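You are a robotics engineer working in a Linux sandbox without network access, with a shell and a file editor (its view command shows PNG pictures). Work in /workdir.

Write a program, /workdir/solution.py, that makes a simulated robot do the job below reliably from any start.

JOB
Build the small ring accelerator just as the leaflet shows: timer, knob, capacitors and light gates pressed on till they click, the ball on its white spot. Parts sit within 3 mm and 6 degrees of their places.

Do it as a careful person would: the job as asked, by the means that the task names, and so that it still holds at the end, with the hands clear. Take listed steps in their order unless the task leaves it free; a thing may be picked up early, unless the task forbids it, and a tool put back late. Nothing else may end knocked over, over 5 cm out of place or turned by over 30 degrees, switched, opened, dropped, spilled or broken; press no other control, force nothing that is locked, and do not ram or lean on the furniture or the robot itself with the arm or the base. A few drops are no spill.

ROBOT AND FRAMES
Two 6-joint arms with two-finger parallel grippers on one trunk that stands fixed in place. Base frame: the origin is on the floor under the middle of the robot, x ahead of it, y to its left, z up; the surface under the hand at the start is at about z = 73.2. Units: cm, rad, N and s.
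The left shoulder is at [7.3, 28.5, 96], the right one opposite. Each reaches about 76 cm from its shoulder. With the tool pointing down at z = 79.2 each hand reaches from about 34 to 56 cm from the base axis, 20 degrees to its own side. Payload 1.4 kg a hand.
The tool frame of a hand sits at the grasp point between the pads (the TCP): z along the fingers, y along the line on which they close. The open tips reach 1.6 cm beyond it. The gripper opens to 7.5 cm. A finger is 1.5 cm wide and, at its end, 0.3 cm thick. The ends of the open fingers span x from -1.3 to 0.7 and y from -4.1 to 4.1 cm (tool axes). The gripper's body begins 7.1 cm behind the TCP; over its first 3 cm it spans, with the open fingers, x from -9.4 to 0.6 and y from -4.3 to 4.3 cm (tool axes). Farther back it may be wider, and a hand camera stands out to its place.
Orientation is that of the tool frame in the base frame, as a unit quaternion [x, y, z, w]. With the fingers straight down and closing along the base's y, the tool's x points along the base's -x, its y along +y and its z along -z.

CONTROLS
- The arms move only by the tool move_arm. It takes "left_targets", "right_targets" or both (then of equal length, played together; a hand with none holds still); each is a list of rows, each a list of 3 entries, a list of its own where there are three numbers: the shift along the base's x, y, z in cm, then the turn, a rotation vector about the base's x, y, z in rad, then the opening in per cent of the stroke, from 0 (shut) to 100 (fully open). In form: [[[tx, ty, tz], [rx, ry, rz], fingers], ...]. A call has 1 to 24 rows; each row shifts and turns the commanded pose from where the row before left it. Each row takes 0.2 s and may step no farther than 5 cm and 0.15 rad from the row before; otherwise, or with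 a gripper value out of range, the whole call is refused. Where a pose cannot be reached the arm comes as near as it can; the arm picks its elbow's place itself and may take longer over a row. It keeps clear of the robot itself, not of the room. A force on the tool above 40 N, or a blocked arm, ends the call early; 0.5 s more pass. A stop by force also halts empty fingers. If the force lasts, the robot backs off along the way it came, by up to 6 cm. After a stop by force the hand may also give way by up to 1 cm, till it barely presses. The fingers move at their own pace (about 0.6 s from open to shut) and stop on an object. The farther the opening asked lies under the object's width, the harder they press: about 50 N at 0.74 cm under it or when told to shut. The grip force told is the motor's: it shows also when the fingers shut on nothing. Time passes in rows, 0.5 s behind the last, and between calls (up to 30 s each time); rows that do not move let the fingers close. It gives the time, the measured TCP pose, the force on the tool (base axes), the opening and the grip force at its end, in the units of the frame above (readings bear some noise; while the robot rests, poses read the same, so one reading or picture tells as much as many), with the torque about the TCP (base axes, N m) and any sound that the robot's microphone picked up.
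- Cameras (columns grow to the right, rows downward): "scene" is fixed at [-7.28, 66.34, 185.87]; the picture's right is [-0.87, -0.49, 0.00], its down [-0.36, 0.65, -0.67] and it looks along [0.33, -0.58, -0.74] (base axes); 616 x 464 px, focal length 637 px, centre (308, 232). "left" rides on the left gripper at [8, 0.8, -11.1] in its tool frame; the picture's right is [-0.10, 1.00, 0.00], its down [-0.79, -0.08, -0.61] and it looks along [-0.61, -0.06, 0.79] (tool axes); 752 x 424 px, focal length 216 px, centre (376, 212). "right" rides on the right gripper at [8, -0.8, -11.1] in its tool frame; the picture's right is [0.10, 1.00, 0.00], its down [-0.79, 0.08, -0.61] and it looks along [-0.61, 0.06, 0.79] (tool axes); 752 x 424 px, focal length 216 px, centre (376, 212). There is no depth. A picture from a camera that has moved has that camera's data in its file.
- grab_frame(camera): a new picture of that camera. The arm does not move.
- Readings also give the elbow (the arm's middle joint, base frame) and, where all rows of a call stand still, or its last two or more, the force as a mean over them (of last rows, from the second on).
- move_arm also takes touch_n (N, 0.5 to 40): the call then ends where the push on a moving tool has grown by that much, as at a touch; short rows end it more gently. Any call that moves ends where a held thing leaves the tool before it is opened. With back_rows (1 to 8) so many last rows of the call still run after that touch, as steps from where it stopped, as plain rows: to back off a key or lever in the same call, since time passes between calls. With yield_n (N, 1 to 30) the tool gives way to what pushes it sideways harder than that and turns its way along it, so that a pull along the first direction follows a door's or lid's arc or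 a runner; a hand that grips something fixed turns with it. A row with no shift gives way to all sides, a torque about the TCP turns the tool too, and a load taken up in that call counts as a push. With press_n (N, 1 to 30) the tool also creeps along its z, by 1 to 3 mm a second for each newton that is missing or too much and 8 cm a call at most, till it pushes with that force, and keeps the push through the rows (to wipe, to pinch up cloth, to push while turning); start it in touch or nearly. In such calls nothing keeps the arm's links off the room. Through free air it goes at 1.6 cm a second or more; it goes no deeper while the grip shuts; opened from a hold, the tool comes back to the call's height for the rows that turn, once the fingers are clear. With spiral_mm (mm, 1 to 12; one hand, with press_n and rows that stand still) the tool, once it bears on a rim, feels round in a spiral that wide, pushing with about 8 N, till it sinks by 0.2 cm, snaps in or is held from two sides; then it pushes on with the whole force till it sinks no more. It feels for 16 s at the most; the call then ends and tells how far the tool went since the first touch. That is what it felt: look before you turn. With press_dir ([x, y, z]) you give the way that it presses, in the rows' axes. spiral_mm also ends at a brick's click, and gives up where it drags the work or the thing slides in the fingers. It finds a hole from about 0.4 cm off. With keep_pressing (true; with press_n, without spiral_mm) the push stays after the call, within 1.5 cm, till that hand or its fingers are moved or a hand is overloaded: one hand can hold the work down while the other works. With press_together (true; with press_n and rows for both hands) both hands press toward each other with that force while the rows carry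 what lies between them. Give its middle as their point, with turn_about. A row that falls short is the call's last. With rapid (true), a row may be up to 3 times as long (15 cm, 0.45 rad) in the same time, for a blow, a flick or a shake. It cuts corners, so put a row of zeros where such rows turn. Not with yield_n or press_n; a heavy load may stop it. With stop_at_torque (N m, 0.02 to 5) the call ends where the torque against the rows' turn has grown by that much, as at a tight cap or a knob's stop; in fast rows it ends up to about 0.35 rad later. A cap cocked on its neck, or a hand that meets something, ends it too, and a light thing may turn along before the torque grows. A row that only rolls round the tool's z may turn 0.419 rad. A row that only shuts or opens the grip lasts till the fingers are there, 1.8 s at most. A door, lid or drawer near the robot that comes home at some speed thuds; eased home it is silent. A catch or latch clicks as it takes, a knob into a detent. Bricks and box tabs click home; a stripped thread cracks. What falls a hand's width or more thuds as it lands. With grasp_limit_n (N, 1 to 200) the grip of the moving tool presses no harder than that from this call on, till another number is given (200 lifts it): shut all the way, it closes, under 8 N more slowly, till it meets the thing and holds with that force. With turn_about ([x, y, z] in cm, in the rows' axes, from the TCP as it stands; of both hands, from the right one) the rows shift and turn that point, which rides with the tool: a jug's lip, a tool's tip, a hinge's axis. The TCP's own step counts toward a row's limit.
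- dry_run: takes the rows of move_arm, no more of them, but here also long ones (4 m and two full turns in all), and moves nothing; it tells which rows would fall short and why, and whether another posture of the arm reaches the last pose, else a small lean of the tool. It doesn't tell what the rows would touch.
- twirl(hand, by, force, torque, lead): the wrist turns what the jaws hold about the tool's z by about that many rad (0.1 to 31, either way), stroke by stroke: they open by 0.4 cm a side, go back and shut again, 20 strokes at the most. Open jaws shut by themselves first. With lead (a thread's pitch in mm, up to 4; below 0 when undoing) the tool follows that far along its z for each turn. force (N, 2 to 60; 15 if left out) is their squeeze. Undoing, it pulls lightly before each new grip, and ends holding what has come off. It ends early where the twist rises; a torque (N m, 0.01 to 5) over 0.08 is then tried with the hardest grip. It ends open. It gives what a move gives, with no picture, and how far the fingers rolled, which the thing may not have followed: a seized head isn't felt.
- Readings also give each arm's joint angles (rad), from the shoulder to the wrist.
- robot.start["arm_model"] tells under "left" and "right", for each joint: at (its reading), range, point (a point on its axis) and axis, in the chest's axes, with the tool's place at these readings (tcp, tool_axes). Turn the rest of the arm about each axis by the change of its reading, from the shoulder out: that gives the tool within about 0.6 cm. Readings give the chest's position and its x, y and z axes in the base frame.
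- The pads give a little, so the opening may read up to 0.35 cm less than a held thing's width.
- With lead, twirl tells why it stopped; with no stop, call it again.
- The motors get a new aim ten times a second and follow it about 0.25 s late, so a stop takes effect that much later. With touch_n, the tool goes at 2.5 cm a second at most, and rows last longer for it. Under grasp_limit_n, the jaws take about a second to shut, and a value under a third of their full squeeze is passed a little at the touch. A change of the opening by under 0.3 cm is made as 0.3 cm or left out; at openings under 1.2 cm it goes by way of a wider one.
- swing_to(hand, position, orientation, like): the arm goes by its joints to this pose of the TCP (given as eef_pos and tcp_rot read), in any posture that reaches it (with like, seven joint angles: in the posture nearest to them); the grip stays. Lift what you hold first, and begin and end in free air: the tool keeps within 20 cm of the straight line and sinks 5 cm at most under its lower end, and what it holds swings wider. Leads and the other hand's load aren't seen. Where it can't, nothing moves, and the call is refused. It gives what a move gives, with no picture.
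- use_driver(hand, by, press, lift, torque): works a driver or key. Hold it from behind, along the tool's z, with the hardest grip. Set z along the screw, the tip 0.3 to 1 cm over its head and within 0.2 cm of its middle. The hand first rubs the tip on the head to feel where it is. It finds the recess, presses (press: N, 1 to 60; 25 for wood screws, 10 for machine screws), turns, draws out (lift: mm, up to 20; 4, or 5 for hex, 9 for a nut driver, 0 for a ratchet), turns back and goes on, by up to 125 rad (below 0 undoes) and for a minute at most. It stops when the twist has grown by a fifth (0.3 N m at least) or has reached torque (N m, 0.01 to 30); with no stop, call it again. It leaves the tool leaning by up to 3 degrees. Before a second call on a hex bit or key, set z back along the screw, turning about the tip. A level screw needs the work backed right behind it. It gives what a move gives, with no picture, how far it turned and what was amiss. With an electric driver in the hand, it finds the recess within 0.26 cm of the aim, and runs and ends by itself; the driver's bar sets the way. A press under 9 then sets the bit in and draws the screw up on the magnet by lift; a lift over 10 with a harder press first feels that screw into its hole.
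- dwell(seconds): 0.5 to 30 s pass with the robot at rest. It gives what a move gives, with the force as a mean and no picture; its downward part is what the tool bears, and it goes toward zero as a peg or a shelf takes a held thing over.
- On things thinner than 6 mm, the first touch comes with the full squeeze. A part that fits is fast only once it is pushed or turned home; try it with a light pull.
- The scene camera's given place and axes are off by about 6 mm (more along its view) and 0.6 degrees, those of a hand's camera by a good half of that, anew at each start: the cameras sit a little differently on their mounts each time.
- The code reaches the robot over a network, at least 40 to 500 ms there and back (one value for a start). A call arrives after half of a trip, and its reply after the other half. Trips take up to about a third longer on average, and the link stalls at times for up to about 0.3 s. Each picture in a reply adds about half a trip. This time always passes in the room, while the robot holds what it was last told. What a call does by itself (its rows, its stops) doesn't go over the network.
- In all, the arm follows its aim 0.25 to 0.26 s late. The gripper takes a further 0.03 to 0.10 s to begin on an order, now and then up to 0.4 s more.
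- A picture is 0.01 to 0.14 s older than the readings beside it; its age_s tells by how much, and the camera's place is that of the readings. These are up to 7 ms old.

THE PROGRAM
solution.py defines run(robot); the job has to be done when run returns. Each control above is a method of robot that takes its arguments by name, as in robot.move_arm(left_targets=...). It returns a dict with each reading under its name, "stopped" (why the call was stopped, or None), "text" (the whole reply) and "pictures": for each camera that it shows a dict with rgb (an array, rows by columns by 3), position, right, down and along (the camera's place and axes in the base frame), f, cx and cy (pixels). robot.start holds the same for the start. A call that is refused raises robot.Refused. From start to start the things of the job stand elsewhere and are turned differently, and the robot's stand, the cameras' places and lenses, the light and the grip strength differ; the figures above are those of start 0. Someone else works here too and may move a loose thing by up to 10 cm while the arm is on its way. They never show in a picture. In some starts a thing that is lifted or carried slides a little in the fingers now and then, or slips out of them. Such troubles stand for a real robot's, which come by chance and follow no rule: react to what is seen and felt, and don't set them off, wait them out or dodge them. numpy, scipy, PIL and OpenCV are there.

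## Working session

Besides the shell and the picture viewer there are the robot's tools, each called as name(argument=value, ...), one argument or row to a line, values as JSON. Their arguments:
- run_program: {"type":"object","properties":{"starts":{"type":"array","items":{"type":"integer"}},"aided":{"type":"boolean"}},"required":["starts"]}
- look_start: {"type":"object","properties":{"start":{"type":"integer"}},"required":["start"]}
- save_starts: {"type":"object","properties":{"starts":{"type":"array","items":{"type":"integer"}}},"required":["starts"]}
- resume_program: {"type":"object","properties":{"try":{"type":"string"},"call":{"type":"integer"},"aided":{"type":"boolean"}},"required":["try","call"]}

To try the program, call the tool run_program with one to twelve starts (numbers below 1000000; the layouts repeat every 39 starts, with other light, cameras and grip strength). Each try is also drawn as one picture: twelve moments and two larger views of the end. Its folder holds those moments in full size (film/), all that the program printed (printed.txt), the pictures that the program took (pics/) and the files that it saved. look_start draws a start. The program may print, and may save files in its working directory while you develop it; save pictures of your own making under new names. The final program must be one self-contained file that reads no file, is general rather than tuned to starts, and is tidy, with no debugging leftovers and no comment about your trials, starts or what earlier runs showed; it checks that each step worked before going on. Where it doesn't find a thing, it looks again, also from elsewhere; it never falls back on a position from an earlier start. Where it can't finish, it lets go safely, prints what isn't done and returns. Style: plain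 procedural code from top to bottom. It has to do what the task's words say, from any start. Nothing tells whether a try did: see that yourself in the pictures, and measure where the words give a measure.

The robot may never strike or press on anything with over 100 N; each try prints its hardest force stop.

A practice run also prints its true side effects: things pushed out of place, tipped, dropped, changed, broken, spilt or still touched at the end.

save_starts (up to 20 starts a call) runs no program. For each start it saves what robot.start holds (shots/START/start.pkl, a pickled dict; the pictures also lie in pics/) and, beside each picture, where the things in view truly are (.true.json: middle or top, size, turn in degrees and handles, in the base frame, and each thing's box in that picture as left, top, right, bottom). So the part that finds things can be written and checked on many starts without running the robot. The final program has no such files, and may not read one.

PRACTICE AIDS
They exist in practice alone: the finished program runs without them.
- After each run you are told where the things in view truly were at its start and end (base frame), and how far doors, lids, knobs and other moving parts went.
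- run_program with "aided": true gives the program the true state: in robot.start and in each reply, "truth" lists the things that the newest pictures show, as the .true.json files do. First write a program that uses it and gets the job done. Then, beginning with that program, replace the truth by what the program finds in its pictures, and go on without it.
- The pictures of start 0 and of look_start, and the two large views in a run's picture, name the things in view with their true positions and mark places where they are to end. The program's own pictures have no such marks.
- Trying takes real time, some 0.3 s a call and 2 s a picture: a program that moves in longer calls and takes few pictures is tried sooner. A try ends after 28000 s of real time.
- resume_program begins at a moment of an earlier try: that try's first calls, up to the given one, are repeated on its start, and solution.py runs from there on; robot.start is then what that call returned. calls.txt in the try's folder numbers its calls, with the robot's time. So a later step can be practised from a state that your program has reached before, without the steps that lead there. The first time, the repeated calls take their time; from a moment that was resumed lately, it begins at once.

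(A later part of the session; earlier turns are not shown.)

```bash
cd /workdir; cat src/4_find.py
```

```text
# ---------------------------------------------------------------- finding things by colour
# A colour is three ranges: of log(red / green), of log(blue / green) and of log brightness,
# after the picture has been balanced on the mat.

MAT_COLOUR = np.array([68, 90, 77]) / 255
COLOURS = {"mat": ((-0.55, -0.15), (-0.35, -0.04), (-2.4, 0)), "lime": ((-2, -0.55), (-2, -0.25), (-2, 1)),
           "blue": ((-2, -0.2), (0.24, 2), (-3, 1)), "purple": ((0.08, 1), (0.22, 2), (-3, 1)),
           "red": ((0.5, 3), (-0.46, 0.3), (-3, 1)), "orange": ((0.38, 1.1), (-3, -0.42), (-3, 1)),
           "yellow": ((-0.12, 0.34), (-3, -0.66), (-3, 1)), "grey": ((-0.2, 0.04), (0.02, 0.25), (-2.2, -0.3)),
           "dark": ((-0.15, 0.28), (-0.13, 0.25), (-5, -1.3)), "pale": ((-0.13, 0.075), (-0.08, 0.09), (-0.95, 1)),
           "table": ((0.07, 0.3), (-0.27, -0.06), (-1.2, 1))}
DULL = ("grey", "dark", "pale")


def colour_mask(view, colour, shadow=0.0):
    """The pixels of a colour, which may lie in a shadow so deep."""
    if view.shades is None:
        logs = np.log(cv2.GaussianBlur(view.light, (0, 0), 0.6) + 0.002) / 2.2
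        red, green, blue = np.moveaxis(logs, 2, 0)
        mat = (abs(green - red - 0.3) < 0.15) & (abs(green - blue - 0.17) < 0.12)
        if mat.sum() > 6000:
            view.arm.balance = (np.log(MAT_COLOUR) - np.median(logs[mat][::7], 0)).astype(np.float32)
        logs += view.arm.balance
        view.shades = np.dstack([logs[..., 0] - logs[..., 1], logs[..., 2] - logs[..., 1], logs.max(2)])
    low, high = np.transpose(COLOURS[colour])
    return cv2.inRange(view.shades, low - [0, 0, shadow], high) > 0


def seen_share(views, colour, unseen=0.0):
    """For each cell of the table, the share of the views that show this colour there."""
    maps = [ground_map(view, colour_mask(view, colour).astype(np.uint8), MAT_TOP) for view in views]
    hits, looks = sum(found * shown.astype(int) for found, shown in maps), sum(shown.astype(int) for _, shown in maps)
    return np.where(looks, hits / np.maximum(looks, 1), unseen).astype(np.float32)


def find_mat(views):
    """Finds the mat, calibrates on its edges, and gives its front, back, right and left limit."""
    size = [round(2 * half / CELL) | 1 for half in MAT_HALF]
    cover = cv2.blur(seen_share(views, "mat", 0.5), size, borderType=cv2.BORDER_CONSTANT)
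    at = np.unravel_index(cover.argmax(), cover.shape)
    world.state[MAT.slot] = GROUND_X[at], GROUND_Y[at], 0
    if sum(track_mat(view, screens_of(view, [])) for view in views) < 3:
        raise Trouble("the mat is not to be found")
    for view in views:
        view.pose = camera_at(view.arm, view.q)
    return [middle + side * half for middle, half in zip(world.state[MAT.slot], MAT_HALF) for side in (-1, 1)]


def find_fixtures(views):
    """The foot of the leaflet and the middles of the spools on either side of it."""
    behind = (GROUND_X > world.mat[1] - 2) & (GROUND_X < world.mat[1] + 24)
    white, table = seen_share(views, "pale"), seen_share(views, "table")

    def foot(x, y):
        face, before = (x > 0) & (x < 3) & (abs(y) < 21), (x < 0) & (x > -3) & (abs(y) < 21)
        return balanced(face, before | ((x > -1) & (x < 2) & (abs(abs(y) - 22.5) < 1.5)))

    _, leaflet = best_place(white, foot, np.arange(-16, 17, 2) * DEG, behind & (GROUND_X < world.mat[1] + 14))
    spools = []
    for side in (-1, 1):
        beside = behind & (side * (GROUND_Y - leaflet[1, 3]) > 28) & (GROUND_X > world.mat[1] + 9)
        beside &= (GROUND_Y > world.mat[2]) & (GROUND_Y < world.mat[3] + 5)
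        spools.append(best_place(1 - table.clip(0, 0.5) * 2, lambda x, y: balanced(
            (x < 2) & (np.hypot(x, y) < 10), (x < 2) & (abs(np.hypot(x, y) - 11.5) < 1.5)), [0], beside)[1])
    return leaflet, spools


def on_mat(x, y, margin=0.0):
    x0, y0, yaw = world.state[MAT.slot]
    x, y = x - x0, y - y0
    return (abs(x + yaw * y) < MAT_HALF[0] - margin) & (abs(y - yaw * x) < MAT_HALF[1] - margin)


def on_board(x, y, margin=0.0):
    return (abs(carry(inverse(board_pose()), [(x, y, 0)])[0, :2]) + margin < BOARD_HALF).all()


def ground_height(x, y):
    """The height of what lies under a part: the board with what is built on it, the mat or the bare table."""
    if on_board(x, y):
        around = np.linspace(-0.4, 0.4, 3)
        return np.median(heights_of(world.built, board_pose(), *np.meshgrid(x + around, y + around)).clip(BOARD_TOP))
    return MAT_TOP if on_mat(x, y, -0.5) else MAT_TOP - MAT_THICKNESS


def middle_of(kind, T):
    return carry(T, [kind.middle])[..., 0, :]


def resting_doubt(kind, T, length):
    """What is known of a part that lies about near this pose, as a covariance in its own frame."""
    x, y, z = middle_of(kind, T)
    if on_board(x, y, -0.8 * kind.radius):
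        height, tilt = 0.7, 12 * DEG
    elif on_mat(x, y, -kind.radius) and not on_mat(x, y, kind.radius):
        height, tilt = 0.2, 4 * DEG
    else:
        height, tilt = 0.15, 0.8 * DEG
    return restated(spread((length, length, height), (tilt, tilt, 15 * DEG)), inverse(T) @ shift(x, y, z))


def silhouette(view, kind, T):
    """Where a part with pose T in the camera's frame shows its colour and where it does not, and their corner."""
    pixels = project(view, carry(T, np.concatenate(kind.shape.solids))).clip(-200, view.size + 200)
    rim = int(np.clip(0.45 * view.focal / middle_of(kind, T)[2], 3, 7))
    corner = np.floor(pixels.min(0)).astype(int) - rim - 1
    size = np.ceil(pixels.max(0)).astype(int) + rim + 2 - corner
    mask = convex_mask(view, kind.shape.solids, T, np.zeros(size[::-1], np.uint8), 1, corner)
    mask[(grown(mask, rim) > 0) & (mask == 0)] = 2
    for patch, normal in kind.shape.patches:
        if normal is None or (T[:3, :3] @ normal) @ carry(T, patch)[0] < 0:
            convex_mask(view, [patch], T, mask, 0 if normal is None else 2, corner)
    return (mask == 1).astype(np.float32), (mask == 2).astype(np.float32), corner


def glints(view, distance=None):
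    """Round spots that are whiter than all about them, as the mirror ball is on any ground.

    They lie at this distance or, without one, on the table. The dull stud in the mat's corner does not count.
    """
    red, blue, level = np.moveaxis(view.shades, 2, 0)
    white, mask = level - np.ptp([red, blue, 0 * red], axis=0), np.zeros(red.shape, np.uint8)
    v, u = np.nonzero((white > -0.47) & (white >= grown(white, 2)) & (np.hypot(red, blue + 0.02) < 0.1))
    if not len(u):
        return mask > 0
    rays = unit(np.c_[(np.c_[u, v] - view.centre) / view.focal, np.ones(len(u))])
    spots = rays * (distance or (view.pose[2, 3] - MAT_TOP - 0.8) / (-rays @ view.pose[2, :3]).clip(0.1)[:, None])
    across, angles = unit(np.cross(rays, [0, 1, 0])), np.arange(0, 360, 5)[:, None, None] * DEG
    rings = np.cos(angles) * across + np.sin(angles) * np.cross(rays, across)
    about = pixels_at(white, project(view, spots + 1.25 * rings)).max(0)
    at_stud = norm(np.cross(rays, carry(inverse(view.pose) @ landmark_pose(MAT), [MAT_STUD]))) < 1.2
    for k in np.flatnonzero(white[v, u] > np.maximum(about + 0.07, np.where(at_stud, -0.33, -1))):
        disc = spots[k] + np.sqrt(np.linspace(0, 1.2, 16))[:, None, None] * rings[::2, k]
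        shine = (pixels_at(white, project(view, disc)) - about[k]).clip(1e-6)
        convex_mask(view, [np.average(disc.reshape(-1, 3), 0, shine.ravel()) + 0.65 * rings[:, k]], shift(), mask)
    return mask > 0


def kind_mask(view, kind, T=None, shadow=0.0):
    """The pixels that may show a part of this kind, lying on the table or with a pose near T in the camera's frame."""
    mask = colour_mask(view, kind.colour, shadow)
    if kind is BALL and (T is None or (view.pose @ T)[2, 3] < BOARD_TOP + 1.5):
        mask &= glints(view, None if T is None else norm(T[:3, 3]))
    return mask


def evidence_of(mask, unknown):
    """1 where the picture shows a part's colour, 0 where it does not, and in between where it cannot tell."""
    return np.where(unknown, 0.45, mask).astype(np.float32)


def likeness(view, kind, T, evidence, reach):
    """How well a part's silhouette fits the colour when it may slide by some pixels, and by which it slides."""
    if middle_of(kind, T)[2] < 4:
        return 0.0, np.zeros(2)
    body, rim, corner = silhouette(view, kind, T)
    window = cv2.warpAffine(evidence, np.c_[np.eye(2), reach - corner].astype(float), np.add(body.shape[::-1], 2 * reach).tolist(),
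                            flags=cv2.INTER_NEAREST, borderValue=0.45)
    extra = cv2.matchTemplate((window == 1).astype(np.float32), rim, cv2.TM_CCORR)
    scores = cv2.matchTemplate(window, body, cv2.TM_CCORR) / (body.sum() + extra + 1)
    return float(scores.max()), np.array(np.unravel_index(scores.argmax(), scores.shape))[::-1] - reach


def point_under(view, pixel, z):
    ray = view.pose[:3, :3] @ np.r_[(pixel - view.centre) / view.focal, 1]
    return view.pose[:3, 3] + ray * (z - view.pose[2, 3]) / min(ray[2], -1e-3)


def slid(view, kind, T, pixels):
    """The pose, moved along the table so that it shows so many pixels away."""
    middle = middle_of(kind, T)
    there = point_under(view, project(view, carry(inverse(view.pose), [middle]))[0] + pixels, middle[2])
    return shift(*(there - middle)) @ T


def colour_candidates(view, kind, evidence, edges, reach):
    """Where the part's colour ends, across each sample of its silhouette."""
    body, rim, corner = silhouette(view, kind, edges.pose)
    near = edges.pixels[:, None] - corner + np.array([[-2], [2]]) * edges.normals[:, None]
    inward = pixels_at(body, near) * pixels_at(rim, near)[:, ::-1]
    steps = np.arange(-reach - 3, reach + 3.01)
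    profile = pixels_at(evidence, edges.pixels[:, None] + steps[:, None] * edges.normals[:, None])
    fall = (profile[:, :-4] + profile[:, 1:-3] - profile[:, 3:-1] - profile[:, 4:]) / 2
    return peaks((inward[:, :1] - inward[:, 1:]) * fall - 0.6, steps[2:-2], 2.0)


def lamp_vote(view, kind, T):
    """1 if the red lamp of a light gate shows where this pose has it, -1 if it ought to but does not."""
    lamp = carry(T, [(0, 0, 2.85)])[0]
    pixel = project(view, lamp)
    if kind is not GATE or unit(lamp) @ T[:3, 2] > -0.15 or not inside(view, pixel, 4):
        return 0
    u, v = pixel.round().astype(int)
    red, blue, _ = np.moveaxis(view.shades[v - 2:v + 3, u - 2:u + 3], 2, 0)
    return 0 if gripper_mask(view)[v, u] else 1 if (red + blue.clip(None, 0)).max() > 0.25 else -1


def fit_finely(view, kind, T, doubt, evidence, screens, search, start=None):
    """Fits a part's edges, and adds the covariance, how well the colour matches, and the merit on the whole."""
    fit = fit_edges(view, kind.shape, T, doubt, screens, search, start, blur=0.4)
    fit.doubt = np.linalg.inv(np.linalg.inv(doubt) + fit.information)
    fit.match = likeness(view, kind, fit.pose, evidence, 1)[0]
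    fit.merit = fit.match + 0.4 * fit.score + 0.06 * lamp_vote(view, kind, fit.pose)
    return fit


def fit_part(view, kind, T, doubt, evidence, screens, start=None):
    """Fits a part near pose T in the camera's frame: roughly by its colour, then finely by its edges."""
    scale = view.focal / max(middle_of(kind, T)[2], 5)
    search = [(int(reach * scale) + 3, reach * scale / 2 + 1) for reach in (0.9, 0.4)]
    rough = fit_edges(view, kind.shape, T, doubt, (), search, start, partial(colour_candidates, view, kind, evidence), 0.5)
    return fit_finely(view, kind, T, doubt, evidence, screens, NARROW, rough.pose)


def fit_resting(view, kind, T, evidence, screens):
    """Fits a part that lies about near pose T."""
    fit = fit_part(view, kind, inverse(view.pose) @ T, resting_doubt(kind, T, 1.0), evidence, screens)
    fit.pose = view.pose @ fit.pose
    return fit


def search_part(view, kind, evidence, pixel, reach, screens, any_rest):
    """The best of all ways in which a part may lie near a pixel."""
    back, found = inverse(view.pose), []
    for rests in (kind.rests[:kind.usual_rests], kind.rests[kind.usual_rests:] if any_rest else []):
        tries = []
        for rest in rests:
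            x, y, _ = point_under(view, pixel, MAT_TOP + middle_of(kind, rest)[2])
            yaws = np.arange(0, 360 / (len(kind.twins) if abs(rest[2, 2]) > 0.9 else 1), 15) * DEG
            poses = shift(x, y, ground_height(x, y)) @ turn("z", yaws) @ rest
            matches, slides = zip(*(likeness(view, kind, back @ T, evidence, reach) for T in poses))
            best = matches >= np.maximum(np.roll(matches, 1), np.roll(matches, -1)).clip(0.35)
            tries += [(matches[k], slid(view, kind, poses[k], slides[k])) for k in np.flatnonzero(best)]
        fits = [fit_resting(view, kind, T, evidence, screens) for _, T in sorted(tries, key=lambda t: -t[0])[:5]]
        for fit in fits:
            fit.merit -= 0.05 * bool(found)
        found += fits
        if found and max(fit.match for fit in found) > 0.8:
            break
    return max(found, key=lambda fit: fit.merit, default=None)


def surroundings(view, part=None, built=True):
    """The kinds of the parts other than this one, each with its pose in the camera's frame."""
    poses = [board_pose() @ other.place if built and other.place is not None else
             tool_at(view.arm, view.q) @ view.arm.in_hand if other is view.arm.load else other.pose for other in world.parts]
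    return [(other.kind, inverse(view.pose) @ T) for other, T in zip(world.parts, poses) if other is not part and T is not None]


def screens_of(view, parts):
    """The gripper, the board and these parts, as shapes with poses in the camera's frame."""
    return [gripper_screen(view), (BARE_BOARD, inverse(view.pose) @ board_pose())] + [(kind.shape, T) for kind, T in parts]


def covered(view, parts, colour=None, before=np.inf):
    """The pixels hidden by the gripper, and by fittings and parts that may have this colour or lie nearer than a distance."""
    mask = np.zeros(view.size[::-1], np.uint8)
    things = [(BARE_BOARD.solids[1:], colour in DULL, inverse(view.pose) @ board_pose())]
    for solids, alike, T in things + [(kind.shape.solids, kind.colour == colour, T) for kind, T in parts]:
        convex_mask(view, [solid for solid in solids if alike or norm(carry(T, solid).mean(0)) < before], T, mask)
    return (grown(mask, 2) > 0) | gripper_mask(view)


def setting(view, part, T, shadow=0.0):
    """For a part near pose T in the camera's frame: the evidence of its colour, and the screens that may hide it."""
    kind, middle = part.kind, middle_of(part.kind, T)
    near = [(other, at) for other, at in surroundings(view, part)
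            if norm(np.cross(middle_of(other, at), unit(middle))) < other.radius + 2 * kind.radius + 1]
    # Areas of its colour that are much larger than the part are a background, against which it does not show.
    size = int(2.6 * kind.radius * view.focal / max(middle[2], 5)) | 1
    background = cv2.morphologyEx(kind_mask(view, kind, T).astype(np.uint8), cv2.MORPH_OPEN, np.ones((size, size))) > 0
    unknown = covered(view, near, kind.colour, norm(middle)) | background
    return evidence_of(kind_mask(view, kind, T, shadow), unknown), screens_of(view, near)


def refit(view, part, T, tight, wide, starts):
    """Fits a part within a tight covariance of pose T in the camera's frame, unless it has clearly shifted."""
    kind, (evidence, screens) = part.kind, setting(view, part, T, 0.5)
    kept = fit_finely(view, kind, T, tight, evidence, screens, MEDIUM[1:])
    fits = [fit_finely(view, kind, T, wide, evidence, screens, MEDIUM[1:], start) for start in starts]
    fits += [fit_part(view, kind, T, wide, evidence, screens, start) for start in starts[::3]]
    in_view = max(kept.support, 1e-3) / max(kept.score, 1e-3)

    def merit(fit):
        step = gap(T, fit.pose)
        return 0.7 * fit.match + min(fit.support / in_view, 1) + (0.15 if fit is kept else -0.02 * step @ np.linalg.solve(wide, step))

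    best = max([kept, *fits], key=merit)
    best.shifted = best is not kept
    note("   refit", kept.match, kept.score, gap(T, kept.pose) * [10, 10, 10, 57, 57, 57], "free", max(map(merit, fits)) - merit(kept), gap(T, max(fits, key=merit).pose) * [10, 10, 10, 57, 57, 57])
    return best


def search_track(view, ball):
    """Takes over the ball's pose if the view shows it anywhere in the track; gives that pose on the board."""
    board = track_board(view, screens_of(view, surroundings(view, built=False))[2:])
    if board is None:
        return None
    others = surroundings(view, ball)
    poses, screens = board.pose @ TRACK_LINE, screens_of(view, others)
    tops = carry(poses, [(0, 0, 0.35)])[:, 0]
    free = (tops[:, 2] > 4) & (tops[:, 2] < 28) & inside(view, project(view, tops), 10)
    for screen, at in screens:
        free &= ~hidden(screen, inverse(at)[:3, 3], carry(inverse(at), tops), 0.05)
    evidence = (colour_mask(view, BALL.colour) & ~covered(view, others, BALL.colour, 0)).astype(np.float32)
    matches = np.array([likeness(view, BALL, T, evidence, 1)[0] if seen else 0 for T, seen in zip(poses, free)])
    best = np.flatnonzero(matches >= np.maximum(np.roll(matches, 1), np.roll(matches, -1)).clip(0.25))
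    fits = [fit_finely(view, BALL, T, spread((0.3, 0.06, 0.04), 0.01), evidence, screens, NARROW) for T in poses[best]]
    for fit, place in zip(fits, TRACK_LINE[best]):
        # Gleams on the grey track look much like the ball; near its spot the track is orange.
        fit.score += 0.12 * (norm((place - BALL.places[0])[:2, 3]) < 1.3)
    fit = max(fits, key=lambda fit: fit.score + 0.3 * fit.match, default=None)
    note("  in track", fit and (round(fit.match, 2), round(float(fit.score), 2), (inverse(board.pose) @ fit.pose)[:3, 3]))
    if fit is None or fit.match < 0.3 or fit.score < 0.65:
        return None
    show("track", view, BALL.shape, fit)
    ball.pose, ball.doubt = view.pose @ fit.pose, fit.doubt
    return inverse(board.pose) @ fit.pose


def may_lie_at(x, y):
    """Whether a part can lie there, on the table before or between the fixtures."""
    front, back, right, left = world.mat
    cell = ((np.array([x, y]) - RELIEF_CORNER) / GRAIN).astype(int).clip(0, np.subtract(RELIEF_SIZE, 1))
    return front - 3 < x < back + 20 and right - 3.5 < y < left + 6 + 0.4 * (x - front) and (world.fixed[tuple(cell)] < 77 or x < back)


def in_sight(eye, spot, heights=None):
    """Whether the fixtures, or all things in a relief, leave the view from the eye to a spot free."""
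    return headroom(world.fixed if heights is None else heights, np.linspace(eye, spot + 3 * unit(eye - spot), 30, axis=-2)) > 0


def sightings(view, kind, steepness):
    """Parts of a kind that the view shows apart from the known ones, at no flatter an angle than this."""
    # A part that has been dropped may lie on others, and is looked for where its colour stands out from theirs.
    plain = []
    if kind.name in world.upset and kind in (CLIP, GATE, BALL):
        plain = [BLUE_COIL, ORANGE_COIL] + [CURVE, TIMER, CAPACITOR] * (kind is CLIP)
    evidence = evidence_of(kind_mask(view, kind), covered(view, [known for known in surroundings(view) if known[0] not in plain]))
    _, _, boxes, centres = cv2.connectedComponentsWithStats(
        cv2.morphologyEx((evidence == 1).astype(np.uint8), cv2.MORPH_CLOSE, np.ones((3, 3))))
    found = []
    for (_, _, width, height, area), centre in zip(boxes[1:], centres[1:]):
        spot = point_under(view, centre, MAT_TOP + 1)
        ray = spot - view.pose[:3, 3]
        scale = view.focal / (ray @ view.pose[:3, 2])
        if -unit(ray)[2] < steepness or scale < 9 * steepness - 1.5 or not may_lie_at(*spot[:2]):
            continue
        size = kind.radius * scale
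        if 0.25 < area / size ** 2 < 12 and in_sight(view.pose[:3, 3], spot):
            reach = int(0.3 * size + abs(max(width, height) / 2 - 0.8 * size)) + 2
            fit = search_part(view, kind, evidence, centre, reach, [gripper_screen(view)], kind.name in world.upset)
            if fit and fit.match > 0.5 and fit.score > 0.3:
                show("seen_" + kind.colour, view, kind.shape, Record(pose=inverse(view.pose) @ fit.pose, score=fit.match))
                found.append(fit)
    return found


def shows(view, spot):
    seen = carry(inverse(view.pose), [spot])[0]
    pixel = project(view, seen)
    return (seen[2] > 4 and inside(view, pixel, 15) and not gripper_mask(view)[tuple(pixel[::-1].astype(int))]
            and in_sight(view.pose[:3, 3], spot))


def agreement(views, kind, T):
    """How well the three best views bear out that a part lies there."""
    ranked = []
    for view in views:
        if shows(view, middle_of(kind, T)):
            ranked.append((norm(middle_of(kind, T) - view.pose[:3, 3]) ** 2 / (view.pose[2, 3] - MAT_TOP), view))
    matches = []
    for _, view in sorted(ranked, key=lambda pair: pair[0])[:3]:
        seen = inverse(view.pose) @ T
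        matches.append(likeness(view, kind, seen, evidence_of(kind_mask(view, kind, seen), gripper_mask(view)), 3)[0])
    return np.mean(matches + matches[:1]) if matches else 0.0


def swap_ends(capacitor):
    flip = shift(z=3.4) @ turn("x", PI)
    capacitor.pose, capacitor.doubt = capacitor.pose @ flip, restated(capacitor.doubt, flip)


def note_print(view, part):
    """Weighs which end of a capacitor bears the print, which is its top, and turns its pose to suit."""
    T, red = inverse(view.pose) @ part.pose, colour_mask(view, "red")
    x, y = (grid.ravel() for grid in np.meshgrid(np.linspace(-0.55, 0.55, 9), np.linspace(-1.3, 1.3, 19)))
    for z, side in ((3.4, 1), (0, -1)):
        points = carry(T, np.c_[x, y, np.full(len(x), z)])
        pixels = project(view, points)
        facing = -side * unit(points.mean(0)) @ T[:3, 2]
        if facing > 0.3 and points[:, 2].min() > 3 and inside(view, pixels).all():
            u, v = pixels.round().astype(int).T
            if not covered(view, surroundings(view, part), "red", norm(points.mean(0)))[v, u].any():
                printed = np.clip((0.85 - red[v, u].mean()) / 0.15, -1, 1)
                part.top_known += side * printed * (facing * view.focal / points[0, 2] / 10) ** 2
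    if part.top_known < 0:
        part.top_known *= -1
        swap_ends(part)


def lost_parts():
    return [part for part in world.parts
            if part.pose is None and part.place is None and all(arm.load is not part for arm in world.arms)]


def collect(views, kind):
    """Gives poses to those parts of a kind that have none, as far as the views show them."""
    for steepness, least in ((0.8, 0.72), (0.62, 0.68), (0.62, 0.55), (0.4, 0.55)):
        for view in views:
            missing = [part for part in lost_parts() if part.kind is kind]
            if not missing:
                return
            fits = [fit for fit in sightings(view, kind, steepness)
                    if all(norm(middle_of(kind, fit.pose) - spot) > 2 for spot in missing[0].doubted)]
            for fit in fits:
                fit.match = agreement(views, kind, fit.pose)
                note("seen", kind.name, middle_of(kind, fit.pose), round(fit.merit, 2), round(fit.match, 2))
            for part, fit in zip(missing, sorted((fit for fit in fits if fit.match > least), key=lambda fit: -fit.match)):
                middle = middle_of(kind, fit.pose)
                if all(other.pose is None or norm(middle_of(other.kind, other.pose) - middle) > 1.5 for other in world.parts):
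                    part.pose, part.doubt, part.top_known = fit.pose, fit.doubt, 0.0
                    if part.last is None or norm(middle - part.last) > 2:
                        part.blame = 0
                    note("found", kind.name, middle_of(kind, fit.pose), fit.match)
```

```bash
cd /workdir; cat src/3_fit.py
```

```text
# ---------------------------------------------------------------- fitting shapes to pictures
# A search is a list of (reach, tolerance) in pixels, from coarse to fine.

NARROW = ((4, 1.5), (3, 1), (3, 0.7))
MEDIUM = ((8, 4), (5, 2)) + NARROW[1:]
WIDE = ((20, 8), (12, 5)) + MEDIUM


def project(view, points):
    """The pixels of points in the camera's frame."""
    return points[..., :2] / np.maximum(points[..., 2:], 1e-3) * view.focal + view.centre


def inside(view, pixels, border=0):
    return ((pixels >= border) & (pixels <= view.size - 1 - border)).all(-1)


def hidden(shape, eye, points, margin):
    """Which of the points the shape, grown by the margin, hides from the eye."""
    rays = points - eye
    lengths, directions = norm(rays), unit(rays)
    result = np.zeros(len(points), bool)
    for solid, planes in zip(shape.solids, shape.planes):
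        middle = solid.mean(0) - eye
        radius = norm(solid - eye - middle).max() + 2 * max(margin, 0)
        along = directions @ middle
        k = np.flatnonzero((middle @ middle - along ** 2 < radius ** 2) & (along - radius < lengths) & ~result)
        if len(k):
            rate = rays[k] @ planes[:, :3].T
            cut = (margin - planes[:, 3] - planes[:, :3] @ eye) / np.where(abs(rate) < 1e-9, 1e-9, rate)
            entering = rate <= -1e-9
            result[k] = np.where(entering, cut, 0).max(1).clip(0) < np.where(entering, 1, cut).min(1).clip(None, 1)
    return result


def outline(shape, eye):
    """The samples and their tangents, with those of round faces moved to the outline."""
    ray = eye - shape.points
    tangents = shape.tangents.copy()
    ball = shape.traits[:, 1] == 2
    tangents[ball] = unit(np.cross(tangents[ball], ray[ball]))
    ray -= tangents * (ray * tangents).sum(1, keepdims=True)
    radius = shape.traits[:, :1]
    sine = (abs(radius) / np.maximum(norm(ray), 1e-6)[:, None]).clip(0, 1)
    ray = unit(ray)
    return shape.points + abs(radius) * sine * ray + radius * np.sqrt(1 - sine ** 2) * np.cross(tangents, ray), tangents


def visible_edges(view, shape, T, screens=()):
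    """The samples in sight when the shape has pose T in the camera's frame; screens may hide them."""
    eye = inverse(T)[:3, 3]
    points, tangents = outline(shape, eye)
    seen = carry(T, points)
    k = np.flatnonzero((seen[:, 2] > 2) & inside(view, project(view, seen), 5))
    for screen, at in screens:
        back = inverse(at)
        k = k[~hidden(screen, back[:3, 3], carry(back, seen[k]), 0.12)]
    k = k[~hidden(shape, eye, points[k], -0.025)]
    pixels = project(view, seen[k])
    along = 100 * (project(view, seen[k] + 0.01 * tangents[k] @ T[:3, :3].T) - pixels)
    weights = np.minimum(norm(along) * shape.traits[k, 2] / 3, 1)
    return Record(pose=T, points=points[k], pixels=pixels, normals=unit(along[:, ::-1] * [-1, 1]),
                  weights=weights, drawn=shape.traits[k, 1] == 1)


def pixels_at(image, at):
    return cv2.remap(image, at.astype(np.float32), None, cv2.INTER_LINEAR, borderMode=cv2.BORDER_REPLICATE)


def peaks(response, steps, scale):
    """The offsets and the strengths of the four highest peaks in each row."""
    a, b, c = response[:, :-2], response[:, 1:-1], response[:, 2:]
    offsets = steps[1:-1] + 0.5 * (steps[1] - steps[0]) * (a - c) / np.minimum(a - 2 * b + c, -1e-6)
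    strengths = np.where((b > a) & (b >= c), b, 0) / scale
    best = np.argsort(-strengths, axis=1)[:, :4]
    return np.take_along_axis(offsets, best, 1), np.take_along_axis(strengths, best, 1)


def edge_candidates(image, edges, reach):
    """The edges of an image that lie across each sample."""
    steps = np.arange(-reach - 2, reach + 2.01, 0.5)
    profile = 0
    for aside in (-1, 0, 1):
        centres = edges.pixels + aside * edges.normals[:, ::-1] * [1, -1]
        at = (centres[:, None] + steps[:, None] * edges.normals[:, None]).astype(np.float32)
        profile = profile + cv2.remap(image, at, None, cv2.INTER_CUBIC, borderMode=cv2.BORDER_REPLICATE) / 3
    slope = norm(profile[:, 5:-3] + profile[:, 6:-2] - profile[:, 3:-5] - profile[:, 2:-6]) / 3
    light = profile.sum(2)
    before, here, after = light[:, :-8], light[:, 4:-4], light[:, 8:]
    dip = 0.3 * ((np.minimum(before, after) - here).clip(0) + (before + after - 2 * here).clip(0))
    level = (light[:, 3:-7] + light[:, 7:-3]) / 6
    return peaks(np.where(edges.drawn[:, None], dip, slope), steps[4:-4], 2.2 * level + 0.03)


def fit_edges(view, shape, T, doubt, screens=(), search=MEDIUM, start=None, finder=None, blur=0.0):
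    """Fits a shape whose pose in the camera's frame is T with covariance doubt.

    Blur may swell or shrink it by so many pixels, which must not be taken for a change of distance.
    Gives the fitted pose, the share of the edges that were found, and what they tell of the pose.
    """
    prior, swell = np.linalg.inv(doubt), 0.0
    fit = Record(pose=T if start is None else start, score=0.0, information=np.zeros((6, 6)), support=0.0)
    for reach, tolerance in search:
        edges = visible_edges(view, shape, fit.pose, screens)
        if len(edges.points) < 8:
            return Record(pose=T, score=0.0, information=np.zeros((6, 6)), support=0.0)
        offsets, strengths = (finder or partial(edge_candidates, view.light))(edges, reach)
        merit = np.sqrt(np.minimum(strengths / 0.15, 1).clip(0)) * (strengths > 0.012)
        rows = np.arange(len(offsets))
        outward = ((edges.pixels - edges.pixels.mean(0)) * edges.normals).sum(1) / norm(edges.pixels.std(0))
        for _ in range(5):
            seen = carry(fit.pose, edges.points)
            misses = offsets - ((project(view, seen) - edges.pixels) * edges.normals).sum(1)[:, None]
            match = merit * np.exp(-0.5 * np.minimum(((misses - swell * outward[:, None]) / tolerance) ** 2, 50))
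            best = match.argmax(1)
            weights = edges.weights * match[rows, best]
            depth = seen[:, 2:]
            pull = np.c_[edges.normals, -(edges.normals * seen[:, :2]).sum(1, keepdims=True) / depth]
            pull = (pull * view.focal / depth) @ fit.pose[:3, :3]
            jacobian = np.c_[pull, np.cross(edges.points, pull)]
            trust = weights / max(tolerance, 1) ** 2
            swelling = blur ** 2 * trust * outward / (blur ** 2 * trust @ outward ** 2 + 1)
            weighted = (jacobian.T - np.outer(jacobian.T @ swelling, outward)) * trust
            fit.information = weighted @ jacobian
            step = np.linalg.solve(fit.information + prior, weighted @ misses[rows, best] - prior @ gap(T, fit.pose))
            swell = swelling @ (misses[rows, best] - jacobian @ step)
            fit.pose = fit.pose @ nudge(step)
        fit.support = weights.sum()
        fit.score = fit.support / edges.weights.sum()
    return fit


def convex_mask(view, solids, T, mask, value=1, corner=(0, 0)):
    """Paints solids, with pose T in the camera's frame, into a mask that begins at a corner of the picture."""
    for solid in solids:
        seen = carry(T, solid)
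        if seen[:, 2].max() > 1:
            seen[:, 2] = seen[:, 2].clip(1)
            hull = cv2.convexHull(np.round((project(view, seen) - corner) * 16).astype(np.int32))
            cv2.fillConvexPoly(mask, hull, value, cv2.LINE_8, 4)
    return mask


def grown(mask, radius):
    return cv2.dilate(mask, cv2.getStructuringElement(cv2.MORPH_ELLIPSE, (2 * radius + 1,) * 2))


def camera_of(picture):
    return pose(picture["position"], np.transpose([picture["right"], picture["down"], picture["along"]]))


def make_view(arm, picture):
    """A hand camera's picture in linear light, with its calibrated pose."""
    rgb = np.asarray(picture["rgb"])[:, :, :3]
    return Record(arm=arm, q=arm.q, pose=camera_at(arm, arm.q), opening=arm.opening, shades=None, gripper=None,
                  light=cv2.GaussianBlur((rgb.astype(np.float32) / 255) ** 2.2, (0, 0), 0.5),
                  focal=picture["f"], centre=np.array([picture["cx"], picture["cy"]]) - 0.5,
                  size=np.array(rgb.shape[1::-1]))


def gripper_screen(view):
    return gripper_shape(view.opening), inverse(calibration(view.arm)[1])


def gripper_mask(view):
    if view.gripper is None:
        shape, T = gripper_screen(view)
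        view.gripper = grown(convex_mask(view, shape.solids, T, np.zeros(view.size[::-1], np.uint8)), 3) > 0
    return view.gripper


CELL = 0.5
GROUND_X, GROUND_Y = np.meshgrid(np.arange(5, 90, CELL), np.arange(-105, 80, CELL))


def ground_map(view, image, z):
    """The image as it lies on the level plane at z, and where that plane is in good sight."""
    seen = carry(inverse(view.pose), np.dstack([GROUND_X, GROUND_Y, np.full(GROUND_X.shape, z)]))
    at = project(view, seen).clip(-9, 9999).astype(np.float32)
    shown = cv2.remap((~gripper_mask(view)).astype(np.uint8), at, None, cv2.INTER_NEAREST) > 0
    steep = norm(seen) < 2.8 * (view.pose[2, 3] - z)
    return cv2.remap(image, at, None, cv2.INTER_NEAREST), shown & steep & (seen[..., 2] > 1)


def balanced(inner, outer):
    return inner / inner.sum() - outer / outer.sum()


def best_place(ground, pattern, yaws, allowed):
    """The score and the pose at which a pattern, a function of x and y, best matches a ground map."""
    x, y = np.meshgrid(*[np.arange(-52, 53) * CELL] * 2)
    best = (-np.inf, None)
    for yaw in yaws:
        template = pattern(x * np.cos(yaw) + y * np.sin(yaw), y * np.cos(yaw) - x * np.sin(yaw))
        scores = np.where(allowed, cv2.filter2D(ground, -1, template, borderType=cv2.BORDER_CONSTANT), -1)
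        at = np.unravel_index(scores.argmax(), scores.shape)
        if scores[at] > best[0]:
            best = scores[at], shift(GROUND_X[at], GROUND_Y[at]) @ turn("z", yaw)
    return best


# ---------------------------------------------------------------- calibration
# One Kalman filter holds both arms' errors and the places of the board and the mat.

def find_camera_mount(arm, view):
    """Places the camera relative to the fingers that it shows."""
    shape, T = gripper_screen(view)
    doubt = spread(0.5, 0.45 * DEG)
    fit = fit_edges(view, shape, T, restated(doubt, inverse(T)), search=WIDE)
    if fit.score > 0.5:
        arm.mount = inverse(fit.pose)
        information = adjoint(arm.mount).T @ fit.information @ adjoint(arm.mount) / 4
        mount = arm.slot[12:18]
        world.doubt[np.ix_(mount, mount)] = np.linalg.inv(np.linalg.inv(doubt) + information) + spread(0.02, 0.05 * DEG)


def forecast(view, landmark, state):
    """A landmark's pose in the camera's frame, and how it depends on the filter's state."""
    def seen(x):
        return inverse(camera_at(view.arm, view.q, x)) @ landmark_pose(landmark, x)

    T = seen(state)
    jacobian = np.zeros((6, len(state)))
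    for k in np.r_[view.arm.slot, landmark.slot]:
        other = state.copy()
        other[k] += 1e-4
        jacobian[:, k] = gap(T, seen(other)) / 1e-4
    return T, jacobian


def arm_noise(T):
    """What the calibration cannot explain, for a thing with pose T in the camera's frame."""
    return restated(spread(0.06, 0.13 * DEG), inverse(T))


def learn(view, landmark, fit):
    """Updates the filter with a fit of a landmark, unless the two disagree."""
    noise = np.linalg.inv(fit.information + np.eye(6) * 1e-3) + arm_noise(fit.pose)
    state = world.state
    for _ in range(3):
        T, jacobian = forecast(view, landmark, state)
        surprise = gap(T, fit.pose) + jacobian @ (state - world.state)
        weight = np.linalg.inv(jacobian @ world.doubt @ jacobian.T + noise)
        gain = world.doubt @ jacobian.T @ weight
        state = world.state + gain @ surprise
    note("learn", view.arm.name, "mat" if landmark is MAT else "board", round(fit.score, 2), round(fit.support), "chi", round(surprise @ weight @ surprise, 1), state[landmark.slot])
    if surprise @ weight @ surprise > 60:
        return False
    world.state = state
    world.doubt = world.doubt - gain @ jacobian @ world.doubt
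    world.doubt = (world.doubt + world.doubt.T) / 2 + np.diag(np.r_[ERROR_SPREAD, ERROR_SPREAD, np.zeros(6)] * 0.004) ** 2
    view.pose = camera_at(view.arm, view.q)
    return True


def unsettle(landmark, length, angle):
    """Allows for a landmark lying elsewhere than the filter has it."""
    world.doubt[landmark.slot, landmark.slot] += np.square([length, length, angle])


def expected(view, landmark):
    T, jacobian = forecast(view, landmark, world.state)
    return T, jacobian @ world.doubt @ jacobian.T + arm_noise(T)


def warmth_of(view):
    """Redness against greenness, which tells wood from mat whatever the shadows."""
    red, green, _ = np.moveaxis(cv2.GaussianBlur(view.light, (0, 0), 1) + 0.004, 2, 0)
    return np.log(red / green).clip(-0.5, 0.5)


def warm_edges(view):
    return partial(edge_candidates, np.dstack([warmth_of(view) + 1] * 3))


def track_mat(view, screens):
    """Calibrates on the edges of the mat, as far as they are in sight."""
    T, doubt = expected(view, MAT)
    rough = fit_edges(view, MAT_EDGE, T, 6 * doubt, screens, WIDE[1:3], finder=warm_edges(view))
    fit = fit_edges(view, MAT_EDGE, rough.pose, restated(spread(0.5, 2 * DEG), inverse(T)), screens, NARROW[1:])
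    return fit.score > 0.75 and fit.support > 25 and learn(view, MAT, fit)


def track_board(view, screens=()):
    """Fits the board, with what is built on it, near its known place; None if it is not there."""
    T, doubt = expected(view, BOARD)
    screens = [gripper_screen(view), *screens]
    fits = []
    for widen, search in ((2, MEDIUM), (30, WIDE)):
        if all(fit.score < 0.62 for fit in fits):
            rough = fit_edges(view, world.built, T, widen * doubt, screens, search)
            fits.append(fit_edges(view, world.built, rough.pose, spread(0.5, 2 * DEG), screens, NARROW[1:]))
    fit = max(fits, key=lambda f: f.score)
    show("board", view, world.built, fit, screens)
    return fit if fit.score > 0.54 and fit.support > 40 and learn(view, BOARD, fit) else None


def search_board(view):
    """Looks for the board anywhere in the view: a wooden rectangle with mat around it."""
    ground, shown = ground_map(view, warmth_of(view), BOARD_TOP)

    def plank(x, y):
        beyond = np.maximum(abs(x) - BOARD_HALF[0], abs(y) - BOARD_HALF[1])
        return balanced(beyond < 0, (beyond > 0) & (beyond < 3))

    score, place = best_place(ground * shown, plank, np.arange(0, PI, 3 * DEG), shown)
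    note("board search", score)
    if score < 0.25:
        return None
    T, screens = inverse(view.pose) @ shift(z=BOARD_TOP) @ place, [gripper_screen(view)]
    doubt = spread(2.0, 4 * DEG)
    rough = fit_edges(view, board_shape(True), T, doubt, screens, WIDE[:3], finder=warm_edges(view))
    if world.board_known and (inverse(view.pose @ rough.pose) @ board_pose())[0, 0] < 0:
        rough.pose = rough.pose @ turn("z", PI)
    fit = max((fit_edges(view, world.built, rough.pose, doubt, screens, search) for search in (WIDE[1:], MEDIUM)),
              key=lambda f: f.score)
    show("search", view, world.built, fit, screens)
    if fit.score < 0.54 or fit.support < 150:
        return None
    if not world.board_known:
        marks = project(view, carry(fit.pose, [(x, y, 0) for x in (-1.6, -0.8, 0, 0.8, 1.6) for y in (11.5, -11.5)]))
        u, v = marks.round().astype(int).clip(0, view.size - 1).T
        signs = (colour_mask(view, "blue")[v, u] * 1 - colour_mask(view, "orange")[v, u]) * inside(view, marks)
        vote = signs[::2].sum() - signs[1::2].sum()
        if abs(vote) < 3:
            return None
        if vote < 0:
            fit = fit_edges(view, world.built, fit.pose @ turn("z", PI), doubt, screens, NARROW)
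    elif learn(view, BOARD, fit):
        return fit
    T = view.pose @ fit.pose
    world.state[BOARD.slot] = T[0, 3], T[1, 3], np.arctan2(T[1, 0], T[0, 0])
    unsettle(BOARD, 10, 0.3)
    return fit if learn(view, BOARD, fit) else None
```

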